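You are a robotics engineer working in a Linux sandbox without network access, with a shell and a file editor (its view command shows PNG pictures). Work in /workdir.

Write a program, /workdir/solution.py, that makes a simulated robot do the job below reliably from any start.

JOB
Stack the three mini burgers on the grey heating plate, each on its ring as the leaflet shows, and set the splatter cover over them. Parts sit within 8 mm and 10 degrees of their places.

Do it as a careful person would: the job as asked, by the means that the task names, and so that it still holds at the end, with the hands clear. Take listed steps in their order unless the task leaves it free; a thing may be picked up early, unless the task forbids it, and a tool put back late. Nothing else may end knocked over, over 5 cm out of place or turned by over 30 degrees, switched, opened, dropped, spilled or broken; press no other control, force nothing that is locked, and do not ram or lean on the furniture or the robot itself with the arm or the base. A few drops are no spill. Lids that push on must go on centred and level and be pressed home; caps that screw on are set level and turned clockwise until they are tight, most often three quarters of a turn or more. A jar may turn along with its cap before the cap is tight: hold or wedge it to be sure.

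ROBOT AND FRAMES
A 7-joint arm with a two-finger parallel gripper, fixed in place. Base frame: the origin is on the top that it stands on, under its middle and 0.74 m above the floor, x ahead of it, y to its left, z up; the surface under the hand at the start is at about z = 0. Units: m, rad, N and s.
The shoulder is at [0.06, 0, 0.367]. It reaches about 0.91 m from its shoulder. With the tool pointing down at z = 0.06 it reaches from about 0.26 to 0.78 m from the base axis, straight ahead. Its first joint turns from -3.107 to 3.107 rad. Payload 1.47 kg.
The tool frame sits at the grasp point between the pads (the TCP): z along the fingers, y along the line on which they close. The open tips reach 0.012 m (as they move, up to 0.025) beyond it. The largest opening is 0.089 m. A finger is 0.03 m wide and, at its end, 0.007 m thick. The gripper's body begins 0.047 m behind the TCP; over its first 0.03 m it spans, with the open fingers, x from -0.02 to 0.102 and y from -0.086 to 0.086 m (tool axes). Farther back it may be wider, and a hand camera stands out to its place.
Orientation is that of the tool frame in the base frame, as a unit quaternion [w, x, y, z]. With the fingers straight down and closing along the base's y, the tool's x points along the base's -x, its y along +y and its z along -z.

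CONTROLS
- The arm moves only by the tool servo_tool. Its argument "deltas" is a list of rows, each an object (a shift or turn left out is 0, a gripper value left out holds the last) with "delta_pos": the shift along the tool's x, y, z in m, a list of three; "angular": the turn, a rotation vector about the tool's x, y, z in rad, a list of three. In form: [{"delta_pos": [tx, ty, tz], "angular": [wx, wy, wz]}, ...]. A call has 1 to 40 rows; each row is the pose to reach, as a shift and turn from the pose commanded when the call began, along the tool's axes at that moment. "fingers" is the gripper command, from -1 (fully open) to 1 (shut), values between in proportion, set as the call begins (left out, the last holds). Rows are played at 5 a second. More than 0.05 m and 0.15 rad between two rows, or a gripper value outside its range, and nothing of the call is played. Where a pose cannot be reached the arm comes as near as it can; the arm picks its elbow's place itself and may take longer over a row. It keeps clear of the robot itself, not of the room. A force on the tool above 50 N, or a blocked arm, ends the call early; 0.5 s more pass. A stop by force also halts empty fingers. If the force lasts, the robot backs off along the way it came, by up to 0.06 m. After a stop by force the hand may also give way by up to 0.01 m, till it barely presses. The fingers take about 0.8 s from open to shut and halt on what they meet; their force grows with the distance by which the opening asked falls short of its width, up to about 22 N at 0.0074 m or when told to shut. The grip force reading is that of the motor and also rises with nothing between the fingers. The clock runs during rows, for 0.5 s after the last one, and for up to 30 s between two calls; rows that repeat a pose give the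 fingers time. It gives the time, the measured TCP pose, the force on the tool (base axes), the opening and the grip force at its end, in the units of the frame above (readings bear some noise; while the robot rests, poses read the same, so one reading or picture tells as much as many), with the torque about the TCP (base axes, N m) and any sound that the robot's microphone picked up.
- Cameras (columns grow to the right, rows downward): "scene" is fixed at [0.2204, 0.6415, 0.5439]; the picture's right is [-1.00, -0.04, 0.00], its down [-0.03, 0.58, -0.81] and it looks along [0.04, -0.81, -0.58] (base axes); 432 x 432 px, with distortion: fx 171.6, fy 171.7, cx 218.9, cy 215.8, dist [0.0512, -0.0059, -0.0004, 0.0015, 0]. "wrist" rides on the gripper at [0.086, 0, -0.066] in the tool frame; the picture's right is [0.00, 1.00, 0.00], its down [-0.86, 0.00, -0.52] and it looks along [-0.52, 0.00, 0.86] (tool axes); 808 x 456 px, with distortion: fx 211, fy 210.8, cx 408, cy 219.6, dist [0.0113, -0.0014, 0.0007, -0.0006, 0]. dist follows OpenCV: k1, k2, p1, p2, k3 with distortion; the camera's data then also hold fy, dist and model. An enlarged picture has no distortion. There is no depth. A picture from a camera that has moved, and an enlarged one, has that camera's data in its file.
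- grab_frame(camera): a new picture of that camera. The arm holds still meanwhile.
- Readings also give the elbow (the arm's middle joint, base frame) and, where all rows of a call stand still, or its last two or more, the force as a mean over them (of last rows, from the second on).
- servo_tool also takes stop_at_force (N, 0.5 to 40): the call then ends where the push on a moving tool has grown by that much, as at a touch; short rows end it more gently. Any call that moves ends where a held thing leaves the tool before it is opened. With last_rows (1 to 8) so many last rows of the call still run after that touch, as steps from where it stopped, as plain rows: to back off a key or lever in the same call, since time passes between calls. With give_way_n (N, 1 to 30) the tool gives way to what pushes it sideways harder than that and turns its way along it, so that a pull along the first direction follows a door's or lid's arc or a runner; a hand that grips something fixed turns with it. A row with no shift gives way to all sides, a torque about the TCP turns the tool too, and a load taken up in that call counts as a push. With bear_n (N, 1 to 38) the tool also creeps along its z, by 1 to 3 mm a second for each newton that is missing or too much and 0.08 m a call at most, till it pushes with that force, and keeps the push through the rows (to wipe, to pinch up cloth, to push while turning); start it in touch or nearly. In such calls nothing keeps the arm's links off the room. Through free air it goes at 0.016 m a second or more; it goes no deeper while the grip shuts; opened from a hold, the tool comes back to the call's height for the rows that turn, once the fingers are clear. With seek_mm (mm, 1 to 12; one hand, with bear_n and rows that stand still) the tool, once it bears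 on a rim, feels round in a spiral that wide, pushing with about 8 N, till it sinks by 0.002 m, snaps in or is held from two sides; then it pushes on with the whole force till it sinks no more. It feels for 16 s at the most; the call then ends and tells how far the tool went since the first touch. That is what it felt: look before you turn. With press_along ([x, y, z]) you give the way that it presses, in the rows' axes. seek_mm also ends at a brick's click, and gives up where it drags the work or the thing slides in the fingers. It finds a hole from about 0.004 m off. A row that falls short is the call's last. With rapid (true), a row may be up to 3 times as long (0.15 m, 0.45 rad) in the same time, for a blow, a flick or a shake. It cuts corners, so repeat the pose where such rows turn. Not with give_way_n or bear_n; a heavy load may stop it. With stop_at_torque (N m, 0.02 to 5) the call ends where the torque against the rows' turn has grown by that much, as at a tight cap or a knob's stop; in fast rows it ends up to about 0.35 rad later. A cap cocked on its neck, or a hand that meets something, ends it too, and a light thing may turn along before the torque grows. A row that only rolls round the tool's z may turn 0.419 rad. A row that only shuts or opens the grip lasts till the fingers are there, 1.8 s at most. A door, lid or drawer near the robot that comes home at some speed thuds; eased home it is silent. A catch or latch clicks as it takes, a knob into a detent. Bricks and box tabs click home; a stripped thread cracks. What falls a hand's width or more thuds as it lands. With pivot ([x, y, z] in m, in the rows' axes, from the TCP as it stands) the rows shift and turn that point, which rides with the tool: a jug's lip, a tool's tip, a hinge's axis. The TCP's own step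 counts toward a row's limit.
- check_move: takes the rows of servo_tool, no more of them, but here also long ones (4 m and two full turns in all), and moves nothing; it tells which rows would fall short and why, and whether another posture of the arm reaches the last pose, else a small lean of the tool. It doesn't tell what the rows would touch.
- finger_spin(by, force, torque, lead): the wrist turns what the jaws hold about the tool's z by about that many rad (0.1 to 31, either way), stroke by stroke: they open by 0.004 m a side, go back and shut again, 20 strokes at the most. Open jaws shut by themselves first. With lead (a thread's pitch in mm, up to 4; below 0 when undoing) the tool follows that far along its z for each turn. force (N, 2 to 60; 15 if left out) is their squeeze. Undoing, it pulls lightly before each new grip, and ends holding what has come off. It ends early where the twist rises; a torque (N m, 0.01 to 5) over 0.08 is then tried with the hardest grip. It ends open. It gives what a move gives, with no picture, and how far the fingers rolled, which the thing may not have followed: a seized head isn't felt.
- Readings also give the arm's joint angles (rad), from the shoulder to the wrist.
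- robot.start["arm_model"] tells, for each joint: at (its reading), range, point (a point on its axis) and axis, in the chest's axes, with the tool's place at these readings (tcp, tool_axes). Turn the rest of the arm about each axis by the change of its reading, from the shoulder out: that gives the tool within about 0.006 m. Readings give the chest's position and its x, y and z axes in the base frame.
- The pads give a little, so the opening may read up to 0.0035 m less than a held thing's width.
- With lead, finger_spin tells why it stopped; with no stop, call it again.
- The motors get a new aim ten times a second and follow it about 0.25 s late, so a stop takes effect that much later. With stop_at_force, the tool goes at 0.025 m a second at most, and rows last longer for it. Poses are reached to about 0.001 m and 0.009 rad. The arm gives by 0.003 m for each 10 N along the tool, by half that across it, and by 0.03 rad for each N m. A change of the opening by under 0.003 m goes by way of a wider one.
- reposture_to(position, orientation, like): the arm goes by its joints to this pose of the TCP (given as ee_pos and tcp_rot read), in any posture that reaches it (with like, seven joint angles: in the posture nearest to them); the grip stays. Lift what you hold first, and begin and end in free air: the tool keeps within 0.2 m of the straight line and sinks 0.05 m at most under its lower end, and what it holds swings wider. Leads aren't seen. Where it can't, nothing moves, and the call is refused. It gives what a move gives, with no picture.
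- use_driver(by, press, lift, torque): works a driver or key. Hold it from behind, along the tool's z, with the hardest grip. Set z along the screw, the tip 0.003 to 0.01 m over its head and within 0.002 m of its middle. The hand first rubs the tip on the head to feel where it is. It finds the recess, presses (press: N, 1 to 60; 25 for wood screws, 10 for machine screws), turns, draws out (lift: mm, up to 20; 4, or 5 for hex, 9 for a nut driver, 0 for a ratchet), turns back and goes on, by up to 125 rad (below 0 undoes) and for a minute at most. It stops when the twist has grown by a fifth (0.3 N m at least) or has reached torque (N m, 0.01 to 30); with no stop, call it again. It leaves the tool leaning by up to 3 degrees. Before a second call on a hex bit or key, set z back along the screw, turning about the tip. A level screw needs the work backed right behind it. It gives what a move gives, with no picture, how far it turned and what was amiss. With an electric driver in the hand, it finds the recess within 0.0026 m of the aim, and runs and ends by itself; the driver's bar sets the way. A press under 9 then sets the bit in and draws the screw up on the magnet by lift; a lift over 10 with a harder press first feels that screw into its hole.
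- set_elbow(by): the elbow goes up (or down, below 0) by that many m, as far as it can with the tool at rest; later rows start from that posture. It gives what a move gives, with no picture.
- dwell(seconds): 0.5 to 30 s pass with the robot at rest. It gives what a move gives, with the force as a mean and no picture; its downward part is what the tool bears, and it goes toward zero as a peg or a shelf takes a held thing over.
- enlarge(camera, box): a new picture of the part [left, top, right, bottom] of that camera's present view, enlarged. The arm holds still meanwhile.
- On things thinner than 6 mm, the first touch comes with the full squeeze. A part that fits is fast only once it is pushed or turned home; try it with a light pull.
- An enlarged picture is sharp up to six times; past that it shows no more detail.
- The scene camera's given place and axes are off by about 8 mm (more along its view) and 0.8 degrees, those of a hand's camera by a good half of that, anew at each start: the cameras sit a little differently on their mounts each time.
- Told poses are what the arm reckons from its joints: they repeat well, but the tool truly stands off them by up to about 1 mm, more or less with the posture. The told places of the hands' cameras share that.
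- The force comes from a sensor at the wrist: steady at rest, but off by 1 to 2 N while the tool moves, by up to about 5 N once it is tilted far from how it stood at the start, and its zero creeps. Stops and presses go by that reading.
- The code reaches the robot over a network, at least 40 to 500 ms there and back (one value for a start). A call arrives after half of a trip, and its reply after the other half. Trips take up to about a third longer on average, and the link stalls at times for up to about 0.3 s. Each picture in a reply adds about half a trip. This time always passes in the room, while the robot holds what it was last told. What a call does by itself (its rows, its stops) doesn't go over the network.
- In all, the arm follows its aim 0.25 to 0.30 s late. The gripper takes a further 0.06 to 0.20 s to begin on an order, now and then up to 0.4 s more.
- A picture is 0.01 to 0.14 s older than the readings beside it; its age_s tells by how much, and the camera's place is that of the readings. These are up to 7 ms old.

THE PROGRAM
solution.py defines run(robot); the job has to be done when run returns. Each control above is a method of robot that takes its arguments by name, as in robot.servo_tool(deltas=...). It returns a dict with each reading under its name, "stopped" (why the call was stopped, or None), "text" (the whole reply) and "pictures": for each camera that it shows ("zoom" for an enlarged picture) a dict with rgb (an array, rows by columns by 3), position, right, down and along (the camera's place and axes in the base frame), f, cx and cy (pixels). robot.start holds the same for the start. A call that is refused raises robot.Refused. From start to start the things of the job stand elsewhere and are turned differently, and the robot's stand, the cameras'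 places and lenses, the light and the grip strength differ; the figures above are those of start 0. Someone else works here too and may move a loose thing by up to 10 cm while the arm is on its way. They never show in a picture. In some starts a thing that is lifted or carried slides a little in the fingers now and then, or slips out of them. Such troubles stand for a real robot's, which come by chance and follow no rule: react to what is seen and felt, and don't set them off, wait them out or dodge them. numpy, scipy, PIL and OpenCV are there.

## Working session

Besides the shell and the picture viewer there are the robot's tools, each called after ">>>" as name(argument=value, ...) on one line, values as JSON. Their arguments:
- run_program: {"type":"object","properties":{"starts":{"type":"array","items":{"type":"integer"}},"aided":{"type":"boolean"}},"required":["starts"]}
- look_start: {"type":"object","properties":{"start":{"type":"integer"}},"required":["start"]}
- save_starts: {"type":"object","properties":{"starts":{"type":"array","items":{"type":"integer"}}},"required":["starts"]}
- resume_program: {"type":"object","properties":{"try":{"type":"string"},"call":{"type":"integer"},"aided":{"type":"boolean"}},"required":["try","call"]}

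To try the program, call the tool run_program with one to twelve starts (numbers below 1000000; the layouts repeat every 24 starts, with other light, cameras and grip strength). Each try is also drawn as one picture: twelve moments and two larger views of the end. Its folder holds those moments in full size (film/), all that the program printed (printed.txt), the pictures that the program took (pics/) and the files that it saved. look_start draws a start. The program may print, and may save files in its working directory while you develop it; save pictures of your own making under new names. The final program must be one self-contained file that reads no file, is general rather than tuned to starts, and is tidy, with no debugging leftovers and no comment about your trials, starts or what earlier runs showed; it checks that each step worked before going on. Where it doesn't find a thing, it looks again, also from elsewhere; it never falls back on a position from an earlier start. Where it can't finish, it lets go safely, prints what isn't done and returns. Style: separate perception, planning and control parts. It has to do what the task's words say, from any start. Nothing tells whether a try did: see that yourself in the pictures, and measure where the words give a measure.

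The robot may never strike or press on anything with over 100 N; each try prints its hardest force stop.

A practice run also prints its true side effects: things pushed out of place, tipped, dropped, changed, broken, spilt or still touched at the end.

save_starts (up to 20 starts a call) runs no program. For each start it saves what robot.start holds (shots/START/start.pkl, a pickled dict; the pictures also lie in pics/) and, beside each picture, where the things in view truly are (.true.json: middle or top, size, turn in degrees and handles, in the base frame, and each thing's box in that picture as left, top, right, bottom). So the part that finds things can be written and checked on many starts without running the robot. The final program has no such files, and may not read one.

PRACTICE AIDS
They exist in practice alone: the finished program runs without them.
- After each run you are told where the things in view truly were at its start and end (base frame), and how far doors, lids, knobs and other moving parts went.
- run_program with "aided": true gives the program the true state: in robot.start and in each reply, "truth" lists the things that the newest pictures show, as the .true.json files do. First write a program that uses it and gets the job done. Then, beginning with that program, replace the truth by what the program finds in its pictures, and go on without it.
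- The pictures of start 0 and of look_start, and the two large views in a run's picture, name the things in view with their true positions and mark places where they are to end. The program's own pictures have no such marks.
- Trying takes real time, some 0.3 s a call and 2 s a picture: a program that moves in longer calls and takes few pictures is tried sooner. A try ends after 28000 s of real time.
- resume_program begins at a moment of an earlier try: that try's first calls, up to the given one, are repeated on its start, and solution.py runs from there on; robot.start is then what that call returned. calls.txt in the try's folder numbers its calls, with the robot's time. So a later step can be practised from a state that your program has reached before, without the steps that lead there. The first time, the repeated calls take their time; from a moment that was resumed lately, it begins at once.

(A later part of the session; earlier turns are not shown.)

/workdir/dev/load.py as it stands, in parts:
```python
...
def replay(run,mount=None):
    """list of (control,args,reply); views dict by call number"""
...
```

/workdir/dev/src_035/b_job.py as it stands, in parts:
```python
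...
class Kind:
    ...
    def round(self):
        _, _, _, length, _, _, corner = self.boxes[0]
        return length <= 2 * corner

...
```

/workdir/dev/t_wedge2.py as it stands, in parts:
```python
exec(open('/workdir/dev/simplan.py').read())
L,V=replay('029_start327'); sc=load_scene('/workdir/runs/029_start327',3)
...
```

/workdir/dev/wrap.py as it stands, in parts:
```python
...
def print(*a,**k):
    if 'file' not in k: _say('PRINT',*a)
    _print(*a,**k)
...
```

```bash
cd /workdir && cat src/i_steps.py
```

```text
# =============================================================================
# The job's steps
# =============================================================================

SURVEY_BEARINGS = np.array([-1.4, -0.7, 0.0, 0.7, 1.4])
SEATING_OFFSETS = ((0, 0, 0, 0), (0, 0.0025, 0, 0), (0, -0.0025, 0, 0), (0.0025, 0, 0, 0),
                   (-0.0025, 0, 0, 0), (0, 0, 0, 0.018), (0, 0, 0, -0.018))
LOADED_ROLL = 0.6
MOST_MOVES, MOST_TROUBLES_IN_A_ROW = 60, 7


class Job:
    """Surveys the table, builds the burgers layer by layer and covers them."""

    def __init__(self, robot):
        self.arm, self.scene = Arm(robot), Scene()
        self.planner = Planner(Kinematics(robot.start), self.scene)
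        self.load = None
        self.settings = Counter()       # how often a part was set on each (ring, layer)
        self.doubted = []               # the places that have seemed to have moved
        self.guessing = True            # whether something went wrong since the last survey
        self.covered = False

    # ---- Moving about ----

    def go(self, goal):
        """Brings the hand to a pose through free air. A pose that led to a bump is given up."""
        try:
            arrived = self.head_for(goal)
        except Bump:
            self.planner.shun(goal, np.inf)
            self.arm.slide(self.planner.way_out(self.arm.tool, self.arm.opening, self.load))
            raise
        if not arrived:
            self.planner.shun(goal)
            raise Trouble("the hand does not get where it should")

    def head_for(self, goal):
        """Tries straight ways and routes to a pose. Tells whether the hand got there."""
        arm, planner = self.arm, self.planner
        for attempt in range(6):
            posture = planner.kinematics.solve(goal, arm.joints)
            if posture is None:
                break
            near = difference(arm.tool, goal)[0] < 0.16 and is_like(posture, arm.joints)
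            if near and attempt != 1 \
                    and planner.line_is_clear(arm.tool, goal, arm.opening, self.load):
                arrived = arm.slide(goal)
            else:
                route = planner.route(arm.joints, goal, arm.opening, self.load)
                arrived = route is not None and self.travel(route)
                if not arrived and (attempt or route is None):
                    arm.slide(planner.way_out(arm.tool, arm.opening, self.load))
            self.check_load()
            if arrived:
                return True
        return False

    def travel(self, route):
        """Moves the joints straight from posture to posture. Tells whether the hand got there.

        The arm takes wide turns, and with a load also rolls of the wrist, only in stages.
        Where it refuses a stage, or has strayed into a posture from which that is not safe,
        the tool slides along the way that was planned.
        """
        arm, planner, chain = self.arm, self.planner, self.planner.kinematics.chain
        postures = [arm.joints]
        for goal in route:
            change = np.abs(goal - postures[-1])
            stages = int(max(change[0], change[4] / LOADED_ROLL if self.load else 0)) + 1
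            postures += list(np.linspace(postures[-1], goal, stages + 1)[1:])
        for start, goal in zip(postures, postures[1:]):
            tool = chain(goal)[0]
            least = planner.least_room(arm.tool, tool, arm.opening, self.load)
            if not (planner.sweep_is_clear(arm.joints, goal, arm.opening, self.load, least)
                    and arm.swing(tool, goal)):
                way = np.linspace(start, goal, int(np.abs(goal - start).max() / 0.3) + 2)[1:]
                if not all(arm.slide(chain(joints)[0]) for joints in way):
                    return False
            self.check_load()
            if not arm.is_at(tool, 0.008):
                return False
        return True

    def look_from(self, poses):
        """Views from those of the poses that the hand can get to."""
        planner, views = self.planner, []
        for pose in poses:
            if planner.room(pose, self.arm.opening) > 0.02 and planner.strain(pose) < np.inf:
                with suppress(Trouble):
                    self.go(pose)
                    views.append(self.arm.look())
        return views

    def look_round(self, radius, z, lean, twist=0.0):
        """Views from a row of bearings, beginning at the nearer end."""
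        bearings = SURVEY_BEARINGS[::-1] if bearing_of(self.arm.tool) > 0 else SURVEY_BEARINGS
        return self.look_from(hand_out(bearing, radius, z, lean, twist) for bearing in bearings)

    def look_at_plate(self, count=4):
        """Views of the plate from different sides and heights."""
        poses = []
        for along, z, twist, lean in ((0.0, 0.23, 0.0, 0.3), (0.06, 0.17, -1.6, 0.0),
                                      (0.0, 0.16, 0.0, 0.0), (-0.06, 0.17, 1.6, 0.0))[:count]:
            spot = self.scene.plate.pose @ make_pose((along, 0, 0))
            radius = max(np.linalg.norm(spot[:2, 3] - SHOULDER), 0.26 + 0.25 * lean)
            poses.append(hand_out(bearing_of(spot), radius, z, lean, twist))
        return self.look_from(poses)

    # ---- Finding things ----

    def survey(self):
        """Finds all things anew. The first time, it also calibrates the camera."""
        arm, scene = self.arm, self.scene
        first = not arm.camera.calibrated
        arm.set_fingers(WIDEST_OPENING)
        if first:
            self.go(hand_out(bearing_of(arm.tool), 0.44, 0.39, 0.45))
        views = self.look_round(0.44, 0.39, 0.45)
        if len(views) < 2:
            raise Trouble("the table cannot be surveyed")
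        if first:
            arm.camera.balance(views)
            scene.plate = Thing(PLATE, sight_plate(scene, views))
            read_furniture(scene, views)
            read_cover(scene, views)
        views += self.measure_plate(views, calibrate=first)
        arm.camera.calibrated = True
        read_furniture(scene, views)
        read_cover(scene, views)
        complete = read_parts(scene, views)
        while self.drop_disturbed(views):
            complete = read_parts(scene, views)
        for radius, z, lean, twist in ((0.28, 0.24, 0.0, -1.5), (0.58, 0.36, 0.5, 0.0)):
            if not complete:
                views += self.look_round(radius, z, lean, twist)
                complete = read_parts(scene, views)

    def measure_plate(self, wide_views, calibrate=False):
        """Measures the plate's pose, given views from afar. Returns the close views it took."""
        scene = self.scene
        if not calibrate:
            rough = sight_plate(scene, wide_views)
            turn = wrap(yaw_of(rough) - yaw_of(scene.plate.pose), np.pi)
            scene.move_plate(level_pose(*rough[:3, 3], yaw_of(scene.plate.pose) + turn))
        views = self.look_at_plate()
        if len(views) < 2:
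            raise Trouble("the plate cannot be seen from near")
        fit = fit_plate(views + wide_views, scene.plate.pose, calibrate)
        if fit.support < FOUND:
            raise Trouble("the plate's outline does not fit")
        scene.move_plate(read_dots(views, fit.pose) if calibrate else fit.pose)
        return views

    def drop_disturbed(self, views):
        """Takes the top parts that are no longer in their places off the burgers' lists."""
        scene, disturbed = self.scene, False
        for ring, stack in enumerate(scene.stacks):
            if not stack or scene.cover.distance(stack[-1].pose[None, :3, 3])[0] < 0.03:
                continue
            top = Thing(stack[-1].kind, stack[-1].pose)
            if any(ground_distance(top.pose, part.pose) < 0.055 for part in scene.loose):
                continue
            nearest = best_views(scene, views, top, 2)
            if refit(scene, top, nearest, but=stack[-1]):
                moved = ground_distance(top.pose, scene.next_place(ring)) > MOST_OFFSET
            else:
                moved = all(is_gone(scene, top, view) for view in nearest)
            if moved:
                stack.pop()
                disturbed = True
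        return disturbed

    def check_place(self, view, goal):
        """Raises a Trouble if a view shows that the plate or the burger under a goal has moved.

        A place that a survey has confirmed since it was doubted is not doubted again.
        """
        confirmed = any(difference(place, goal)[0] < 0.002 for place in self.doubted)
        if not confirmed and has_moved(self.scene, goal, view, self.load):
            self.doubted.append(goal)
            raise Trouble("the plate or a burger is not where it was")

    def check_cover(self):
        """Raises a Trouble if the cover, which is tall enough to be in the way, has moved."""
        place = self.scene.cover.pose
        radius = max(np.linalg.norm(place[:2, 3] - SHOULDER) - 0.08, 0.33)
        for view in self.look_from([hand_out(bearing_of(place), radius, 0.21, 0.3)]):
            pose = locate_cover(self.scene, [view], place)
            if pose is None or ground_distance(pose, place) > 0.008:
                raise Trouble("the splatter cover has been moved")

    def find(self, thing, views):
        """Corrects a part's or the cover's pose from close views. Tells whether it is there."""
        if thing.kind is not COVER:
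            return refit(self.scene, thing, views)
        pose = locate_cover(self.scene, views, thing.pose)
        if pose is not None:
            thing.pose = pose
        return pose is not None

    # ---- Handling a thing ----

    def plan_grip(self, thing, goal, near=None):
        grip = self.planner.grip(thing, goal, near)
        if grip is None:
            raise Trouble(f"there is no way to grip the {thing.kind.name}")
        return grip

    def approach(self, thing, goal):
        """Brings the open hand just above a thing, looking on the way. Returns the grip."""
        arm, kind = self.arm, thing.kind
        for _ in range(3):
            grip = self.plan_grip(thing, goal)
            self.go(self.planner.viewpoint(grip, arm.opening))
            view = arm.look()
            follow_parts(self.scene, view)
            if not self.find(thing, [view]):
                break
            if thing.kind is kind and ground_distance(thing.pose, arm.tool) < 0.13:
                grip = self.close_in(thing, goal, grip, view)
                if grip is not None and thing.kind is kind:
                    return grip
            if thing.kind is not kind:
                raise Lost(f"the {kind.name} lies the other way up")
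        raise Trouble(f"the {kind.name} is not where it was")

    def close_in(self, thing, goal, grip, view):
        """Looks from just above a thing till two views agree. Returns the grip, or None."""
        arm = self.arm
        arm.set_fingers(thing.kind.width + SPARE_OPENING)
        for _ in range(2):
            grip = self.plan_grip(thing, goal, grip)
            self.go(backed(grip, ABOVE))
            before, earlier, view = thing.pose, view, arm.look()
            if not self.find(thing, [view]):
                self.planner.shun(grip)
                follow_parts(self.scene, view)
                break
            if ground_distance(thing.pose, before) < 0.006 and self.find(thing, [earlier, view]):
                return self.plan_grip(thing, goal, grip)
        return None

    def pick(self, thing, grip):
        """Grips a thing, lifts it and checks that it came along."""
        arm, kind = self.arm, thing.kind
        self.go(backed(grip, ABOVE))
        short = arm.feel_to(grip)
        if short > 0.004:
            self.planner.shun(grip)
            arm.slide(backed(grip, HOVER))
            raise Trouble(f"a finger met something at the {kind.name}")
        arm.squeeze(kind.width - kind.squeeze)
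        in_hand = inverse(arm.tool) @ thing.pose
        in_hand[1, 3] = 0.0
        self.load = Load(thing, in_hand)
        try:
            self.check_load()
            self.carry(backed(grip, HOVER))
        except Lost:
            self.planner.shun(grip)
            raise

    def check_load(self):
        """Raises a Trouble if the fingers have lost their load."""
        if self.load is not None and not self.arm.holds():
            name = self.load.thing.kind.name
            self.let_go()
            raise Lost(f"the {name} is not in the hand")

    def carry(self, goal):
        """Takes the load a short, straight way."""
        for _ in range(3):
            arrived = self.arm.slide(goal)
            self.check_load()
            if arrived:
                return
        self.planner.shun(goal)
        raise Trouble("the hand does not get where it should")

    def look_at_load(self):
        """Looks how the load sits in the hand, and returns the view."""
        self.check_load()
        view = self.arm.look()
        self.load.pose = locate_held(view, self.load.thing.kind, self.load.pose)
        return view

    def let_go(self):
        """Opens the hand and notes its load as lying under it."""
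        arm, thing = self.arm, self.load.thing
        pose = arm.tool @ self.load.pose
        arm.set_fingers(thing.kind.width + SPARE_OPENING)
        foot = COVER.outline[COVER.outline[:, 2] == 0] if thing.kind is COVER else np.zeros((1, 3))
        height = np.median(self.scene.ground(transform(pose, foot), but=thing))
        thing.pose, self.load = level_pose(*pose[:2, 3], height, yaw_of(pose)), None

    def plan_set_down(self, goal, near=None):
        tool = self.planner.set_down(self.load, goal, near)[1]
        if tool is None:
            raise Trouble(f"there is no way to set the {self.load.thing.kind.name} down")
        return tool

    def put(self, goal):
        """Carries the load to a goal, sets it down gently and returns a view from above."""
        arm, thing = self.arm, self.load.thing
        tool = self.plan_set_down(goal)
        height = COVER_HOVER if thing.kind is COVER else HOVER
        self.go(raised(tool, height))
        view = self.look_at_load()
        self.check_place(view, goal)
        tool = self.plan_set_down(goal, tool)
        if thing.kind is COVER:
            self.carry(raised(tool, height))
        self.lower(tool)
        self.let_go()
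        arm.slide(raised(arm.tool, HOVER))
        return arm.look()

    def lower(self, tool):
        """Lowers the load till it rests. A cover that meets the plate's rim is tried aside."""
        cover = self.load.thing.kind is COVER
        place = tool @ self.load.pose
        tries = [(offset, 0.004) for offset in SEATING_OFFSETS if cover] + [((0, 0, 0, 0), 0.012)]
        for offset, allowed in tries:
            aim = place @ level_pose(*offset) @ inverse(self.load.pose)
            self.carry(raised(aim, 0.018))
            if self.feel_down(raised(aim, 0.0003)) < allowed:
                return
            self.carry(raised(aim, 0.018))
        self.planner.shun(tool)
        self.carry(raised(tool, COVER_HOVER if cover else HOVER))
        raise Trouble(f"the {self.load.thing.kind.name} met something on its way down")

    def feel_down(self, goal):
        """Feels the load's way to a goal. Tells how far it stayed short."""
        for _ in range(4):
            short = self.arm.feel_to(goal)
            if short < 0.001 or not self.arm.load_stirred():
                break
            self.check_load()
        return short

    def transfer(self, thing, goal):
        """Moves a thing to a goal and looks where it came to lie."""
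        grip = self.approach(thing, goal)
        if self.adopt(thing):
            self.arm.slide(backed(self.arm.tool, 0.02))
            return
        self.pick(thing, grip)
        view = self.put(goal)
        if not self.find(thing, [view]):
            raise Lost(f"the {thing.kind.name} is not where it was set down")
        self.adopt(thing)

    def turn_over(self, bun):
        """Grips an upturned bun from one side, swings the hand level and lets it tip upright."""
        arm, planner = self.arm, self.planner
        self.approach(bun, None)
        grip, tipping = planner.steep_grip(bun), planner.tipping_pose(bun)
        if grip is None or tipping is None:
            raise Trouble("there is no room to turn the bun over")
        self.pick(bun, grip)
        self.go(raised(tipping, HOVER))
        self.feel_down(tipping)
        self.let_go()
        bun.kind = bun.kind.upright
        arm.set_fingers(WIDEST_OPENING)
        arm.slide(raised(arm.tool, 0.08))
        self.approach(bun, None)

    # ---- The burgers and the cover ----

    def open_rings(self):
        """The rings that still lack their part of the leaflet's present step."""
        stacks = self.scene.stacks
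        layer = min(map(len, stacks))
        return [ring for ring, recipe in enumerate(RECIPES)
                if len(stacks[ring]) == layer < len(recipe)]

    def upturned_buns(self):
        return [part for part in self.scene.loose if part.kind.upright]

    def adopt(self, thing):
        """Counts a thing as done if it sits well in a place that waits for it."""
        scene = self.scene
        if thing.kind is COVER:
            seat = raised(scene.plate.pose, PLATE_FLOOR)
            self.covered = sits_at(thing, seat, 0.004, np.pi)
            return self.covered
        for ring in self.open_rings():
            stack = scene.stacks[ring]
            tolerance = min(0.003 + 0.001 * self.settings[ring, len(stack)], MOST_OFFSET - 0.001)
            if RECIPES[ring][len(stack)] is thing.kind \
                    and sits_at(thing, scene.next_place(ring), tolerance, np.pi / 2):
                scene.loose.remove(thing)
                stack.append(thing)
                return True
        return False

    def next_move(self):
        """The next part to move and its goal. What lies astray on the plate goes first."""
        scene, planner = self.scene, self.planner
        strays = [part for part in scene.loose if scene.lies_on_plate(part)]
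        moves = [(part, ring) for ring in self.open_rings() for part in strays or scene.loose
                 if part.kind is RECIPES[ring][len(scene.stacks[ring])]
                 and all(ground_distance(other.pose, scene.next_place(ring)) > 0.062
                         for other in strays if other is not part)]
        moves.sort(key=lambda move: ground_distance(move[0].pose, scene.next_place(move[1])))
        for part, ring in moves:
            if planner.grip(part, scene.next_place(ring)) is not None:
                self.settings[ring, len(scene.stacks[ring])] += 1
                return part, scene.next_place(ring)
        needed = strays + [part for part, _ in moves] + self.upturned_buns()
        spots = [part.pose for part in needed] + [scene.next_place(ring) for _, ring in moves]
        in_the_way = [other for spot in spots for other in scene.loose + [scene.cover]
                      if other.distance(spot[None, :3, 3])[0] < 0.11]
        return self.clearing_move(dict.fromkeys(needed + in_the_way))

    def clearing_move(self, things):
        """The first of these things that can be moved to a freer place, and that place."""
        planner = self.planner
        if self.guessing:
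            raise Trouble("nothing can be cleared away without a new look at the table")
        for thing in things:
            places = planner.parking_places(thing)
            if places and ground_distance(places[0], thing.pose) > 0.02 \
                    and planner.grip(thing) is not None:
                for place in places:
                    if planner.grip(thing, place) is not None:
                        return thing, place
        raise Trouble("no part for the next step can be found or gripped")

    def step(self):
        """Does the next move of the job."""
        buns = [bun for bun in self.upturned_buns() if self.planner.steep_grip(bun) is not None]
        if buns:
            self.turn_over(buns[0])
        elif self.open_rings():
            self.transfer(*self.next_move())
        elif self.drop_disturbed(self.look_at_plate(1)):
            raise Trouble("a burger has been disturbed")
        else:
            self.transfer(self.scene.cover, raised(self.scene.plate.pose, PLATE_FLOOR))

    def unload(self):
        """Sets down whatever the hand still holds, where it does no harm."""
        if self.load is None:
            return
        thing = self.load.thing
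        for place in [thing.pose] + self.planner.parking_places(thing):
            try:
                if self.load is not None:
                    self.put(place)
            except Trouble as trouble:
                print(f"Setting down failed: {trouble}.")
        if self.load is not None:
            with suppress(Trouble):
                self.arm.feel_to(raised(self.arm.tool, -0.1))
            self.let_go()

    def withdraw(self):
        """Takes the empty hand well above the table."""
        try:
            self.go(hand_out(bearing_of(self.arm.tool), 0.4, 0.32, 0.2))
        except Trouble:
            with suppress(Trouble):
                self.arm.slide(raised(self.arm.tool, 0.1))

    def work(self):
        """Works till the cover is on, surveying the table anew after a trouble."""
        surveyed, troubles = False, 0
        for _ in range(MOST_MOVES):
            try:
                if not surveyed:
                    self.survey()
                    surveyed, self.guessing = True, False
                self.step()
                troubles = 0
                if self.open_rings():
                    self.check_cover()
            except Trouble as trouble:
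                print(f"Trouble: {trouble}.")
                troubles += 1
                surveyed, self.guessing = surveyed and isinstance(trouble, Lost), True
                self.unload()
            if self.covered or troubles == MOST_TROUBLES_IN_A_ROW:
                break
        self.withdraw()

    def report(self):
        if self.covered:
            print("Done: the three burgers are stacked and covered.")
            return
        for ring, (recipe, stack) in enumerate(zip(RECIPES, self.scene.stacks), 1):
            lacking = ", ".join(kind.name for kind in recipe[len(stack):])
            if lacking:
                print(f"Not done: burger {ring} lacks {lacking}.")
        print("Not done: the cover is not in its place.")


def sits_at(thing, place, tolerance, period):
    """Whether a thing lies level at a place, and turned to it if it is not round."""
    turn = wrap(yaw_of(thing.pose) - yaw_of(place), period)
    return (ground_distance(thing.pose, place) < tolerance and tilt_of(thing.pose) < 0.08
            and abs(thing.pose[2, 3] - place[2, 3]) < 0.003
            and (abs(turn) < 0.09 or not (thing.kind.square or thing.kind is COVER)))


def run(robot):
    job = Job(robot)
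    job.work()
    job.report()
```

```bash
cd /workdir && cat src/g_plan.py
```

```text
# =============================================================================
# Planning
# =============================================================================

SHOULDER = np.array([0.06, 0.0])
# The grips that are tried, as steps of turn (in degrees), leans, and how far the fingers may stay
# short of the thing's middle: coarsely, then finely, then at the edge of what can be reached.
GRIP_GRIDS = ((15, np.arange(-4, 6) * 0.15, 0.0), (6, np.arange(-9, 13) * 0.075, 0.0),
              (10, np.arange(-6, 10) * 0.1, 0.009))
# A bun is turned over by gripping it at a steep lean and swinging the hand level the other way.
STEEP_LEANS = {UPTURNED_TOP: (-0.95, -0.87, -0.79, -0.71), UPTURNED_BASE: (-0.79, -0.71, -0.63)}
LEVEL_LEAN = 1.5
TIP_GAP = 0.0025        # between the fingertips and the underside of the part they hold
LEAST_ROOM = 0.001      # between the hand and anything else, beyond that thing's berth
SPARE_OPENING = 0.016
LOOK_HEIGHT = 0.10
ABOVE = 0.04
HOVER = 0.05
COVER_HOVER = 0.09
ROUTE_HEIGHTS = (0.0, 0.13, 0.17, 0.22, 0.28, 0.34)


def hand_down(position, yaw, lean=0.0):
    """The pose of a hand that points down with its camera toward yaw; lean raises the camera."""
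    return level_pose(*position, yaw) @ make_pose(turn=(0, -lean, 0)) @ np.diag([1, -1, -1, 1.0])


def hand_out(bearing, radius, z, lean=0.0, twist=0.0):
    """A hand at this bearing and distance from the shoulder; untwisted, its camera is outside."""
    x, y = SHOULDER + radius * np.array([np.cos(bearing), np.sin(bearing)])
    return turned(hand_down((x, y, z), bearing, lean), -twist)


def bearing_of(pose):
    return float(np.arctan2(pose[1, 3] - SHOULDER[1], pose[0, 3] - SHOULDER[0]))


def twist_of(tool):
    """How far the wrist is turned from having the camera outside."""
    return wrap(yaw_of(tool) - bearing_of(tool))


def raised(pose, height):
    return shifted(pose, (0, 0, height))


def backed(tool, way):
    """A tool pose drawn back along the fingers."""
    return tool @ make_pose((0, 0, -way))


@lru_cache(maxsize=None)
def hand_points(opening):
    """Points on the fingers and on the gripper's body, in the tool frame."""
    z, inner, outer = np.array(finger_sections(opening))[::-1].T
    xs = np.linspace(-FINGER_WIDTH / 2, FINGER_WIDTH / 2, 5)
    levels = [*(z[-1] - np.array([0, 0.005, 0.012, 0.024, 0.036, 0.048])), PALM, z[0]]
    fingers = [lattice(xs, np.outer((-1, 1), (np.interp(level, z, inner),
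                                              np.interp(level, z, outer))).ravel(), [level])
               for level in levels]
    body = [rectangle(most - least, width, level, 0.016) + ((least + most) / 2, 0, 0)
            for level, least, most, width in HAND_SLICES]
    palm = lattice((-0.005, 0.018), np.linspace(-0.04, 0.04, 5), [HAND_SLICES[0][0]])
    return np.vstack(fingers + body + [palm])


def body_points(kind):
    """Points on a carried thing, in its own frame."""
    _, _, _, length, width, height, _ = kind.boxes[0]
    return np.vstack([circle(width / 2, z, 16) if kind.round else rectangle(length, width, z, 0.015)
                      for z in (0, height)])


def turns(axis, angles):
    """The rotations about the y (1) or z (2) axis by these angles."""
    return Rotation.from_rotvec(np.outer(angles, np.eye(3)[axis])).as_matrix()


def roll_and_bend(rotations):
    """The angles of rotations that are a turn about z and then one about y."""
    return (np.arctan2(-rotations[:, 0, 1], rotations[:, 1, 1]),
            np.arctan2(-rotations[:, 2, 0], rotations[:, 2, 2]))


class Kinematics:
    """The arm's chain of joints. Standing straight, they turn about z and y by turns."""

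    def __init__(self, start):
        model, chest = start["arm_model"], np.array(start["chest position"])
        self.home, self.limits = np.array(model["at"]), np.array(model["range"])
        self.points, self.axes = np.array(model["point"]) + chest, unit(np.array(model["axis"]))
        self.tool = make_pose(model["tcp"] + chest, turn_of(np.array(model["tool_axes"]).T))
        self.straight, points = self.chain(np.zeros(7))
        self.shoulder = points[1]
        self.upper_arm, self.forearm, self.hand = np.diff(
            [points[1], points[3], points[5], self.straight[:3, 3]], axis=0)

    def chain(self, joints):
        """The tool's pose, and a point on each joint's axis."""
        pose, points = np.eye(4), []
        for point, axis, angle in zip(self.points, self.axes, joints - self.home):
            points.append(pose[:3, :3] @ point + pose[:3, 3])
            turn = make_pose(turn=axis * angle)
            turn[:3, 3] = point - turn[:3, :3] @ point
            pose = pose @ turn
        return pose @ self.tool, np.array(points)

    def postures(self, tool):
        """The elbow-up joint angles that reach a pose, one row for each roll of the last joint."""
        q7 = wrap(np.arange(120) * np.pi / 60 - twist_of(tool))
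        hand = tool[:3, :3] @ self.straight[:3, :3].T @ turns(2, -q7)
        span = tool[:3, 3] - hand @ self.hand - self.shoulder
        along, hinge = unit(span), hand[:, :, 1]
        (upper, fore), (upper_angle, fore_angle) = zip(*[
            (np.hypot(x, z), np.arctan2(x, z)) for x, _, z in (self.upper_arm, self.forearm)])
        with np.errstate(invalid="ignore"):
            q4 = np.arccos(((span ** 2).sum(1) - upper ** 2 - fore ** 2) / (2 * upper * fore))
            q4 = np.where(np.isnan(q4), -9.0, q4 + upper_angle - fore_angle)
            x, _, z = (self.upper_arm + turns(1, q4) @ self.forearm).T
            span_angle = np.arctan2(x, z)
            # The elbow swings round the span till the forearm is square to the wrist's hinge.
            square = np.cross(along, hinge)
            slant = np.tan(q4 - span_angle) * np.linalg.norm(square, axis=1)
            cosine = -(along * hinge).sum(1) / slant
            sine = np.sqrt(1 - cosine ** 2) * np.where(square[:, 2] < 0, 1, -1)
        down = cosine[:, None] * np.cross(unit(square), along) + sine[:, None] * unit(square)
        valid = np.isfinite(sine) & (q4 > 0) & (down[:, 2] < 0)
        frames = np.stack([down, np.cross(along, down), along], -1)[valid]
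        hand, q4, q7 = hand[valid], q4[valid], q7[valid]
        if not valid.any():
            return np.empty((0, 7))
        arm = frames @ turns(1, -span_angle[valid])
        q3 = wrap(np.arctan2(arm[:, 2, 1], -arm[:, 2, 0]), np.pi)
        q1, q2 = roll_and_bend(arm @ turns(2, -q3))
        q5, q6 = roll_and_bend((arm @ turns(1, q4)).transpose(0, 2, 1) @ hand)
        joints = np.c_[q1, q2, q3, q4, q5, q6, q7]
        least, most = self.limits.T
        return joints[np.all((joints > least + 0.08) & (joints < most - 0.08), axis=1)]

    def solve(self, tool, like=None, loyalty=0.15):
        """The easiest joint angles that reach a pose, not far from those given, or None."""
        postures = self.postures(tool)
        cost = strain_of(postures)
        if like is not None:
            cost += loyalty * np.abs(postures - like).sum(1)
        return postures[cost.argmin()] if len(postures) else None

    def choices(self, tool, like):
        """The easy postures for a pose that differ in the roll of the wrist, the easiest first."""
        postures, chosen = self.postures(tool), []
        cost = strain_of(postures) + 0.03 * np.abs(postures - like).sum(1)
        for index in cost.argsort():
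            differs = all(abs(postures[index, 4] - other[4]) > 2 for other in chosen)
            if differs and cost[index] < cost.min() + 1:
                chosen.append(postures[index])
        return chosen


def strain_of(joints):
    """Dislike of an elbow swung aside, a rolled wrist, and a folded or stretched arm."""
    _, q2, q3, q4, q5, _, _ = np.abs(joints).T
    return (q3 * (0.2 + 2 * q2) + 0.1 * q5 + 3 * np.maximum(0, q5 - 2.65)
            + 5 * np.maximum(0, q4 - 2.97) + 2 * np.maximum(0, 0.9 - q4))


def is_like(joints, other):
    """Whether the arm gets from one posture to the other without a swing of its elbow or wrist."""
    first, second = (np.array([q2 * np.cos(q3), q2 * np.sin(q3), q4, q5, q6, q7 / 1.5])
                     for _, q2, q3, q4, q5, q6, q7 in (joints, other))
    return np.abs(first - second).max() < 0.8


@dataclass
class Load:
    """A thing in the hand, and its pose in the tool frame."""
    thing: Thing
    pose: np.ndarray


class Planner:
    """Chooses grips, ways to set down, viewpoints and routes that keep clear of the scene."""

    def __init__(self, kinematics, scene):
        self.kinematics, self.scene = kinematics, scene
        self.shunned = []

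    def shun(self, tool, dislike=1.0):
        """Takes note of a tool pose at which something has gone wrong."""
        self.shunned.append((tool, dislike))

    def room(self, tool, opening, load=None, but=None):
        """The clearance of the hand, with its load, at a pose."""
        points = hand_points(round(opening, 3))
        if load is not None:
            points = np.vstack([points, transform(load.pose, body_points(load.thing.kind))])
        return self.scene.clearance(transform(tool, points), load.thing if load else but)

    def arm_room(self, joints):
        """The clearance of the forearm and the wrist."""
        points = self.kinematics.chain(joints)[1]
        balls = np.vstack([np.linspace(*points[3:5], 5), np.linspace(*points[5:7], 3)])
        return self.scene.clearance(balls, radii=0.06)

    def strain(self, *tools):
        """How awkward it is to pass through these poses in one posture; endless if it cannot be."""
        worst, last = 0.0, None
        for tool in tools:
            joints = self.kinematics.solve(tool, last)
            if joints is None or self.arm_room(joints) < 0 \
                    or last is not None and not is_like(joints, last):
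                return np.inf
            failures = sum(dislike for other, dislike in self.shunned
                           if np.less(difference(tool, other), (0.02, 0.2)).all())
            worst, last = max(worst, strain_of(joints) + failures), joints
        return worst

    def cheapest(self, options, thing, place, lift, leave, later=lambda key: 0.0):
        """The best of some (cost, tool pose, key) options for holding a thing at a place.

        The fingers must be able to open and shut there. The hand, full or empty, must be able
        to come and go as leave tells. A pose may be lifted a little to clear what lies under the
        fingertips. later tells by an option's key what it will cost afterwards.
        Returns the cost and the pose.
        """
        shut, wide = thing.kind.width, thing.kind.width + SPARE_OPENING
        least = min(LEAST_ROOM, thing.kind.height / 8)
        best = (np.inf, None)
        for cost, lowest, key in sorted(options, key=lambda option: option[0]):
            if cost >= best[0]:
                break
            cost += later(key)
            height = 0.0
            while height <= lift and cost < best[0]:
                tool = shifted(lowest, place[:3, 2] * height)
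                lack = least - min(self.room(tool, opening, but=thing) for opening in (shut, wide))
                if lack < 0:
                    break
                height += max(lack + 0.0001, 0.0007)
            else:
                continue
            load = Load(thing, inverse(tool) @ place)
            room = min(self.room(leave(tool, way), wide, load if way > 0.02 else None, thing)
                       for way in (0.005, 0.015, 0.03, HOVER, 0.07, 0.09))
            cost += 100 * height + 100 * max(0, 0.006 - room)
            if room > least and cost < best[0]:
                cost += self.strain(leave(tool, HOVER), tool)
                if cost < best[0]:
                    best = (cost, tool)
        return best

    def grip(self, thing, goal=None, near=None):
        """The tool pose for gripping a thing so that it can be set down on a goal, or None."""
        kind = thing.kind
        gap, lift = TIP_GAP, min(0.004, kind.height - TIP_GAP - 0.004)
        if kind is COVER:
            gap += KNOB_FOOT
        elif kind is CHEDDAR:
            gap, lift = -TIP_GAP, TIP_GAP + 0.002
        elif kind is UPTURNED_TOP:
            gap, lift = 0.008, 0.008

        @lru_cache(maxsize=None)
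        def later(key):
            if goal is None:
                return 0.0
            return self.set_down(Load(thing, inverse(grip_pose(kind, gap, *key))), goal)[0]

        for step, leans, short in GRIP_GRIDS:
            options = []
            yaws = np.radians(np.arange(0, 360, 90 if kind.square else step))
            for yaw, lean in itertools.product(yaws, leans):
                tool = thing.pose @ grip_pose(kind, gap, yaw, lean, short)
                cost = abs(lean) * (1.2 if lean > 0 else 1.6) + posture_cost(tool, near)
                if kind is COVER:
                    cost += abs(np.cos(yaw))
                options.append((cost, tool, (yaw if kind is COVER else 0.0, lean, short)))
            tool = self.cheapest(options, thing, thing.pose, lift, backed, later)[1]
            if tool is not None:
                return tool
        return None

    def steep_grip(self, bun):
        """A grip on the rim of an upturned bun, with the camera as low as it goes, or None."""
        kind, options = bun.kind, []
        pad = make_pose((0, 0, 0.009 - tip_reach(kind.width)))
        for yaw, lean in itertools.product(np.radians(np.arange(0, 360, 15)), STEEP_LEANS[kind]):
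            tool = bun.pose @ (hand_down((0, 0, kind.pivot), yaw, lean) @ pad if kind.pivot
                               else grip_pose(kind, LEAST_ROOM, yaw, lean, 0.0))
            options.append((2 + 2 * lean + posture_cost(tool, None), tool, None))
        return self.cheapest(options, bun, bun.pose, 0.003, backed)[1]

    def tipping_pose(self, bun):
        """A pose just over bare table with the hand level and the camera up, or None."""
        for place in self.parking_places(bun):
            tools = [hand_down(place[:3, 3] + (0, 0, 0.05), yaw, LEVEL_LEAN)
                     for yaw in np.radians(np.arange(0, 360, 15))]
            options = [(posture_cost(tool, None), tool, None) for tool in tools]
            tool = self.cheapest(options, bun, place, 0.012, raised)[1]
            if tool is not None:
                return tool
        return None

    def set_down(self, load, goal, near=None):
        """The cost and the tool pose for setting a load on a goal, turned as its shape allows."""
        thing = load.thing
        step = 180 if thing.kind is COVER else 90 if thing.kind.square else 15
        tools = [turned(goal, yaw) @ inverse(load.pose)
                 for yaw in np.radians(np.arange(0, 360, step))]
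        options = [(posture_cost(tool, near), tool, None) for tool in tools]
        return self.cheapest(options, thing, goal, 0.006, raised)

    def viewpoint(self, tool, opening):
        """A pose above a grip, and aside if it can be, that shows the thing at another angle."""
        aside = [tool[:3, 1] * 0.06, tool[:3, 1] * -0.06, tool[:3, 0] * -0.05, np.zeros(3)]
        poses = [shifted(backed(tool, height), shift * (1, 1, 0))
                 for height in (LOOK_HEIGHT, LOOK_HEIGHT + 0.05, HOVER) for shift in aside]
        for pose in poses:
            if self.room(pose, opening) > 0.02 and self.strain(pose) < 0.5:
                return pose
        return backed(tool, HOVER)

    def parking_places(self, thing):
        """The nearest places on bare table where a thing is out of the way and easy to grip."""
        inland = cv2.distanceTransform(self.scene.table.astype(np.uint8), cv2.DIST_L2, 5) * CELL
        cells = CELLS[::4, ::4][inland[::4, ::4] > max(0.12, thing.kind.extent)]
        radius = np.linalg.norm(cells[:, :2] - SHOULDER, axis=1)
        cells = cells[(radius > 0.25) & (radius < 0.62) & (cells[:, 0] > 0)]
        _, _, _, length, width, height, _ = thing.kind.boxes[0]
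        turn = level_pose(0, 0, 0, yaw_of(thing.pose))
        spine = transform(turn, lattice(np.linspace(-0.5, 0.5, 5) * (length - width), [0], [0.002]))
        room = np.min([other.distance(cells[:, None] + spine).min(1) - width / 2
                       - 0.05 * (max(height, other.kind.height) > 0.05)
                       for other in self.scene.things(but=thing)], axis=0)
        cost = np.linalg.norm(cells - thing.pose[:3, 3], axis=1) + 20 * np.maximum(0, 0.032 - room)
        return [shifted(turn, cells[index]) for index in cost.argsort()[:40:8] if room[index] > 0]

    def line_is_clear(self, start, goal, opening, load):
        """Whether a straight way is no tighter than its ends, or wide enough anyway."""
        count = int(np.linalg.norm(goal[:3, 3] - start[:3, 3]) / 0.015) + 3
        rooms = [self.room(between(start, goal, part), opening, load)
                 for part in np.linspace(0, 1, count)]
        return min(rooms) > min(0.015, rooms[0], rooms[-1]) - 0.002

    def way_out(self, tool, opening, load):
        """A pose a little nearer to the open air that the hand can slide to."""
        outward = tool[:2, 3] - SHOULDER
        aside = unit(outward) * np.clip(0.4 - np.linalg.norm(outward), -0.06, 0.06)
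        up = np.clip(0.35 - tool[2, 3], 0, 0.06)
        least = min(0.02, self.room(tool, opening, load))
        for pose in (shifted(tool, shift) for shift in ((*aside, up), (0, 0, up), (*aside, 0))):
            if self.room(pose, opening, load) >= least \
                    and self.line_is_clear(tool, pose, opening, load):
                return pose
        return tool

    def least_room(self, start, goal, opening, load):
        """The clearance that a sweep has to keep: a safe one, or nearly that at its ends."""
        return min(0.02, self.room(start, opening, load), self.room(goal, opening, load)) - 0.003

    def sweep_is_clear(self, start, goal, opening, load, least):
        for joints in np.linspace(start, goal, int(np.abs(goal - start).max() / 0.07) + 3):
            if self.room(self.kinematics.chain(joints)[0], opening, load) < least \
                    or self.arm_room(joints) < min(0.0, self.arm_room(start) - 0.002):
                return False
        return True

    def route(self, joints, goal, opening, load):
        """The lowest clear route to a pose as a list of joint angles, or None."""
        solve, start = self.kinematics.solve, self.kinematics.chain(joints)[0]
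        least = self.least_room(start, goal, opening, load)
        bearing = (bearing_of(start) + bearing_of(goal)) / 2
        twist = (twist_of(start) + twist_of(goal)) / 2
        ends = self.kinematics.choices(goal, joints)
        for end, z, upright in itertools.product(ends, ROUTE_HEIGHTS, (True, False)):
            first, last = (None if z < pose[2, 3] + 0.01 else
                           solve(raised(pose, z - pose[2, 3]) if upright
                                 else backed(pose, (pose[2, 3] - z) / pose[2, 2]), like, 1.0)
                           for pose, like in ((start, joints), (goal, end)))
            halfway = (joints + end) / 2
            for radius in (None, 0.4, 0.3) if z else (None,):
                middle = radius and solve(hand_out(bearing, radius, z, 0, twist), halfway)
                route = [via for via in (first, middle, last, end) if via is not None]
                if all(self.sweep_is_clear(a, b, opening, load, least)
                       for a, b in zip([joints] + route, route)):
                    return route
        return None


def grip_pose(kind, gap, yaw, lean, short):
    """The tool's pose in a thing's frame for a grip with the lowest point of the tips at gap."""
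    # A leaning finger meets the thing near the lower corner of its tip.
    along = min(FINGER_WIDTH / 2, 0.003 / max(1e-6, abs(np.sin(lean))))
    contact = (np.sign(lean) * (along - FINGER_WIDTH / 2), 0, tip_reach(kind.width))
    spot = (-np.sign(lean) * short, 0, gap + along * abs(np.sin(lean)))
    return level_pose(0, 0, 0, yaw) @ hand_down(spot, 0.0, lean) @ make_pose(np.negative(contact))


def posture_cost(tool, near):
    """Dislike of a twisted or sideways tipped hand, and of leaving a pose already taken."""
    cost = 0.06 * twist_of(tool) ** 2 + 1.5 * abs(tool[2, 1])
    if near is not None:
        cost += 0.8 * np.linalg.norm(turn_of(inverse(near) @ tool))
    return cost
```

```bash
cd /workdir && cat src/h_control.py; sed -n 219,236p runs/037_start362/dev.txt | cut -c1-250
```

```text
# =============================================================================
# Control
# =============================================================================

TOUCH_FORCE = 3.5
EASING = 0.0018         # the way back that takes the push of a touch off
HOLDING_FORCE = 0.45    # empty fingers read less, even the softest part more


class Arm:
    """The robot's controls in terms of poses, with its latest readings."""

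    def __init__(self, robot):
        self.robot, self.reading = robot, robot.start
        self.camera = Camera()

    @property
    def tool(self):
        w, x, y, z = self.reading["tcp_rot"]
        return make_pose(self.reading["ee_pos"], Rotation.from_quat([x, y, z, w]).as_rotvec())

    @property
    def joints(self):
        return np.array(self.reading["joint angles"])

    @property
    def opening(self):
        return self.reading["width"]

    def call(self, control, **arguments):
        try:
            reply = getattr(self.robot, control)(**arguments)
        except self.robot.Refused as refusal:
            raise Refusal(f"{control} was refused: {refusal}") from None
        if "ee_pos" in reply:
            self.reading = reply
            blocked = self.stopped_by("blocked") and not self.stopped_by("near the robot's body")
            if blocked or self.stopped_by("passed its limit"):
                raise Bump("the arm has run into something")
        return reply

    def look(self):
        picture = self.call("grab_frame", camera="wrist")["pictures"]["wrist"]
        return View(self.camera, picture, self.tool, self.opening)

    def is_at(self, pose, tolerance=0.003):
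        shift, turn = difference(self.tool, pose)
        return shift < tolerance and turn < 10 * tolerance

    def follow(self, goal, parts, **extras):
        """Moves the tool along a straight line, in rows that end at these parts of the way."""
        change = inverse(self.tool) @ goal
        rows = [{"delta_pos": (change[:3, 3] * part).tolist(),
                 "angular": (turn_of(change) * part).tolist()} for part in parts]
        self.call("servo_tool", deltas=rows, **extras)

    def slide(self, goal):
        """Moves the tool straight through free air. Tells whether it got there."""
        shift, turn = difference(self.tool, goal)
        count = int(min(39, max(shift / 0.025, turn / 0.1))) + 1
        self.follow(goal, np.arange(1, count + 1) / count)
        return self.is_at(goal)

    def feel_to(self, goal):
        """Moves straight and slowly till a touch, and eases off. Tells how far it stayed short."""
        start = self.tool
        way = max(difference(start, goal)[0], 0.001)
        left = np.r_[np.arange(0.0, 0.004, 0.001), 0.004, 0.006, np.arange(0.009, 0.12, 0.004)]
        self.follow(goal, 1 - left[left < way][::-1] / way, stop_at_force=TOUCH_FORCE)
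        short = difference(self.tool, goal)[0]
        if not self.reading["stopped"] and short < 0.002:
            return 0.0
        if not self.load_stirred():
            self.slide(shifted(self.tool, (start - goal)[:3, 3] / way * EASING))
        return short

    def swing(self, tool, joints):
        """Moves by the joints to a pose. Tells whether the arm took the order."""
        x, y, z, w = Rotation.from_matrix(tool[:3, :3]).as_quat().tolist()
        try:
            self.call("reposture_to", position=tool[:3, 3].tolist(), orientation=[w, x, y, z],
                      like=joints.tolist())
        except Refusal:
            return False
        return True

    def set_fingers(self, opening):
        command = np.clip(1 - 2 * opening / WIDEST_OPENING, -1, 1)
        self.call("servo_tool", deltas=[{}], fingers=float(command))

    def squeeze(self, opening):
        """Shuts the fingers on a thing and waits till they have come to rest."""
        self.set_fingers(opening)
        for _ in range(5):
            before = self.opening
            self.call("dwell", seconds=0.5)
            if abs(self.opening - before) < 0.0007 and self.opening < opening + 0.014:
                return

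    def holds(self):
        """Whether the fingers press on something. A weak reading is taken again, as it is noisy."""
        for _ in range(5):
            if self.reading["grip_force"] > HOLDING_FORCE:
                return True
            self.call("dwell", seconds=0.5)
        return False

    def stopped_by(self, words):
        return words in (self.reading["stopped"] or "")

    def load_stirred(self):
        """Whether the last move ended early because a held thing seemed to leave the fingers."""
        return self.stopped_by("left the tool")
 727.4 #457 find bun top 1 True at [ 0.2369 -0.2123  0.0652] tilt 0 ERR [-0.1 -1.3  0.2] true tilt 0 sup 0.66 sight 1.00
 727.4 adopted bun top
 734.2 #461 find splatter cover 1 True at [ 0.4064 -0.1544  0.052 ] tilt 0 sup 0.79 sight 1.00
 737.6 #464 find splatter cover 1 True at [ 0.4067 -0.1532  0.0521] tilt 0 sup 0.71 sight 0.91
 737.6 #464 find splatter cover 2 True at [ 0.4067 -0.154   0.0526] tilt 0 sup 0.77 sight 0.96
 737.6 grip twist 0.47 lean -0.15 in hand [ 12.7   0.  108.6]
 745.4 squeeze 0.0200 0.024 10.7
 770.0 PRINT Trouble: the hand does not get where it should.
 772.1 #477 held [ 12.1  -1.8 111.4] w 0.024 g 11.0 at [ 0.4073 -0.1504  0.1399] tilt 1 sup 0.71 sight 0.88
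 777.9 let go twist 0.47 [-0.35  0.23 -0.04  2.45 -0.08  0.59 -0.38] [0.6, -0.7, 0.6]
 809.3 SURVEY 0 plate at [ 0.236  -0.1257  0.0065] tilt 0 ERR [ 0.   0.3 -0.5] true tilt 0 yawerr 0.2 mount [ 0.0016 -0.0013 -0.0056] [-0.0018 -0.0001 -0.0046]
 823.0 #508 find splatter cover 1 True at [ 0.4072 -0.155   0.052 ] tilt 0 sup 0.88 sight 1.00
 827.5 #511 find splatter cover 1 True at [ 0.4075 -0.1539  0.0518] tilt 0 sup 0.78 sight 0.91
 827.5 #511 find splatter cover 2 True at [ 0.4075 -0.1547  0.0525] tilt 0 sup 0.83 sight 0.96
 827.5 grip twist 0.47 lean -0.15 in hand [ 12.7   0.  108.6]
 835.4 squeeze 0.0200 0.024 11.0
 859.7 PRINT Trouble: the hand does not get where it should.
 861.6 #524 held [ 11.9  -2.8 111.5] w 0.024 g 10.7 at [ 0.4069 -0.1526  0.1407] tilt 0 sup 0.66 sight 0.89
```

```bash
cd /workdir && cat > /tmp/q.py <<'E'
exec(open('/workdir/dev/simplan.py').read())
L,V=replay('037_start362')
for i in range(464,482):
    c,a,r=L[i]
    if isinstance(r,dict):
        print(i,c,len(a.get('deltas',[])),np.round(r.get('ee_pos',[]),3),np.round(r.get('joint angles',[]),2),(r.get('stopped') or '')[:200], np.round(a.get('position',[]),3), np.round(a.get('like',[]),2))
        if r.get('stopped'): print('   ',r['text'][:400].replace('\n',' | '))
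    else: print(i,c,str(r)[:300], np.round(a.get('position',[]),3), np.round(a.get('like',[]),2))
E
python /tmp/q.py; cat dev/simplan.py | head -70
```

```text
464 grab_frame 0 [] []  [] []
465 servo_tool 1 [ 0.416 -0.154  0.15 ] [-0.37  0.15 -0.01  2.41 -0.09  0.72 -0.37]  [] []
466 servo_tool 14 [ 0.411 -0.154  0.111] [-0.37  0.24 -0.02  2.44 -0.1   0.6  -0.36]  [] []
467 servo_tool 1 [ 0.411 -0.154  0.111] [-0.37  0.24 -0.02  2.44 -0.11  0.6  -0.35]  [] []
468 dwell 0 [ 0.411 -0.154  0.111] [-0.37  0.24 -0.02  2.44 -0.11  0.6  -0.35]  [] []
469 servo_tool 2 [ 0.418 -0.153  0.161] [-0.36  0.12 -0.01  2.4  -0.09  0.76 -0.37]  [] []
470 servo_tool 3 [ 0.427 -0.158  0.221] [-0.36  0.02 -0.02  2.32 -0.08  0.94 -0.39]  [] []
471 servo_tool 3 [ 0.427 -0.158  0.281] [-0.36 -0.07 -0.02  2.23 -0.07  1.12 -0.4 ]  [] []
472 servo_tool 3 [ 0.427 -0.158  0.341] [-0.35 -0.13 -0.02  2.12 -0.07  1.29 -0.41]  [] []
473 servo_tool 1 [ 0.427 -0.159  0.35 ] [-0.35 -0.13 -0.02  2.09 -0.07  1.32 -0.41]  [] []
474 servo_tool 1 [ 0.428 -0.159  0.35 ] [-0.35 -0.13 -0.02  2.09 -0.07  1.32 -0.41]  [] []
475 servo_tool 1 [ 0.428 -0.159  0.35 ] [-0.35 -0.13 -0.02  2.09 -0.07  1.32 -0.41]  [] []
476 servo_tool 7 [ 0.411 -0.152  0.201] [-0.35  0.01 -0.04  2.41 -0.08  0.86 -0.38]  [] []
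477 grab_frame 0 [] []  [] []
478 servo_tool 1 [ 0.41  -0.156  0.204] [-0.35  0.   -0.04  2.41 -0.09  0.87 -0.38]  [] []
479 servo_tool 3 [ 0.41  -0.155  0.131] [-0.35  0.18 -0.04  2.45 -0.09  0.64 -0.37]  [] []
480 servo_tool 9 [ 0.41  -0.156  0.114] [-0.36  0.23 -0.04  2.45 -0.08  0.58 -0.38]  [] []
481 servo_tool 1 [ 0.411 -0.155  0.114] [-0.35  0.23 -0.04  2.45 -0.08  0.59 -0.38]  [] []
"""offline run of the job's planning with perfect perception. usage: simplan.py run-globs"""
exec(open('/workdir/dev/load.py').read())
KN={k.name:k for k in NAMES.values()}; KN['stand']=STAND; KN['upturned bun']=KN['upturned bun top']=UPTURNED_TOP; KN['upturned bun base']=UPTURNED_BASE
def load_scene(d,n=1):
    sc=Scene()
    for name,pose in pickle.load(open(d+'/scene%d.pkl'%n,'rb')):
        if name=='table': sc.table=pose; continue
        t=Thing(KN[name],pose)
        if t.kind in PARTS+(UPTURNED_TOP,UPTURNED_BASE): sc.loose.append(t)
        elif t.kind is PLATE: sc.plate=t
        elif t.kind is COVER: sc.cover=t
        elif t.kind is LEAFLET: sc.leaflet=t
        elif t.kind is not STAND: sc.boards.append(t)
    sc.walls=walls_round(sc.table)
    return sc
class FakeArm:
    def __init__(s,K): s.K=K; s.tool=hand_out(0,.44,.39,.45); s.joints=K.solve(s.tool); s.opening=.089; s.reading={'stopped':None}; s.log=[]
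    def slide(s,g):
        q=s.K.solve(g,s.joints); s.tool=g
        if q is not None and not is_like(q,s.joints): s.log.append('X!')
        if q is None: s.log.append('X')
        else: s.joints=q; s.log.append('s')
        return True
    def feel_to(s,g): s.slide(g); return 0.0
    def swing(s,t,q): s.tool,s.joints=t,q; s.log.append('W'); return True
    def set_fingers(s,o): s.opening=o
    def squeeze(s,o): s.opening=o+.003
    def load_stirred(s): return False
    def is_at(s,p,t=.003): return True
    def holds(s): return True
    def look(s): return None
follow_parts=lambda *a: None; locate_held=lambda v,k,p: p
_wo=Planner.way_out
def _w(s,*a): print('   way out'); return _wo(s,*a)
Planner.way_out=_w
class Sim(Job):
    def find(s,t,v): return True
    def check_place(s,v,g): pass
    def drop_disturbed(s,v): return False
    def survey(s): raise SystemExit
    def approach(s,t,g):
        r=Job.approach(s,t,g); s.info='%-14s %s tilt %2.0f grip tw %5.2f ln %5.2f'%(t.kind.name,t.pose[:2,3].round(2),np.degrees(tilt_of(t.pose)),twist_of(r),np.arcsin((inverse(t.pose)@r)[2,0])); return r
    def let_go(s):
        s.info+=' | put tw %5.2f q %s'%(twist_of(s.arm.tool),s.arm.joints.round(1)); Job.let_go(s)
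def simulate(d,verbose):
    class R: start=pickle.load(open('/workdir/shots/0/start.pkl','rb'))
    j=Sim(R); j.guessing=False; j.scene=j.planner.scene=load_scene(d); j.arm=FakeArm(j.planner.kinematics); t00=time.time(); n=0; mx=0
    while not j.covered and n<30:
        t0=time.time(); j.arm.log=[]; n+=1; j.info=''
        try: j.step()
        except Trouble as e: print(os.path.basename(d),'move',n,'TROUBLE',e,j.info); return j
        if verbose: print(n,j.info,''.join(j.arm.log),'%.1fs'%(time.time()-t0))
        elif 'X' in j.arm.log: print('   unreachable',n,j.info,''.join(j.arm.log))
    print(os.path.basename(d),'moves',n,'covered',j.covered,'cpu %.0f'%(time.time()-t00)); return j
if sys.argv[0].endswith('simplan.py'):
    for a in sys.argv[1:]:
        for d in sorted(glob.glob('/workdir/runs/%s*'%a)):
            if os.path.exists(d+'/scene1.pkl'): simulate(d,'-v' in sys.argv)
```

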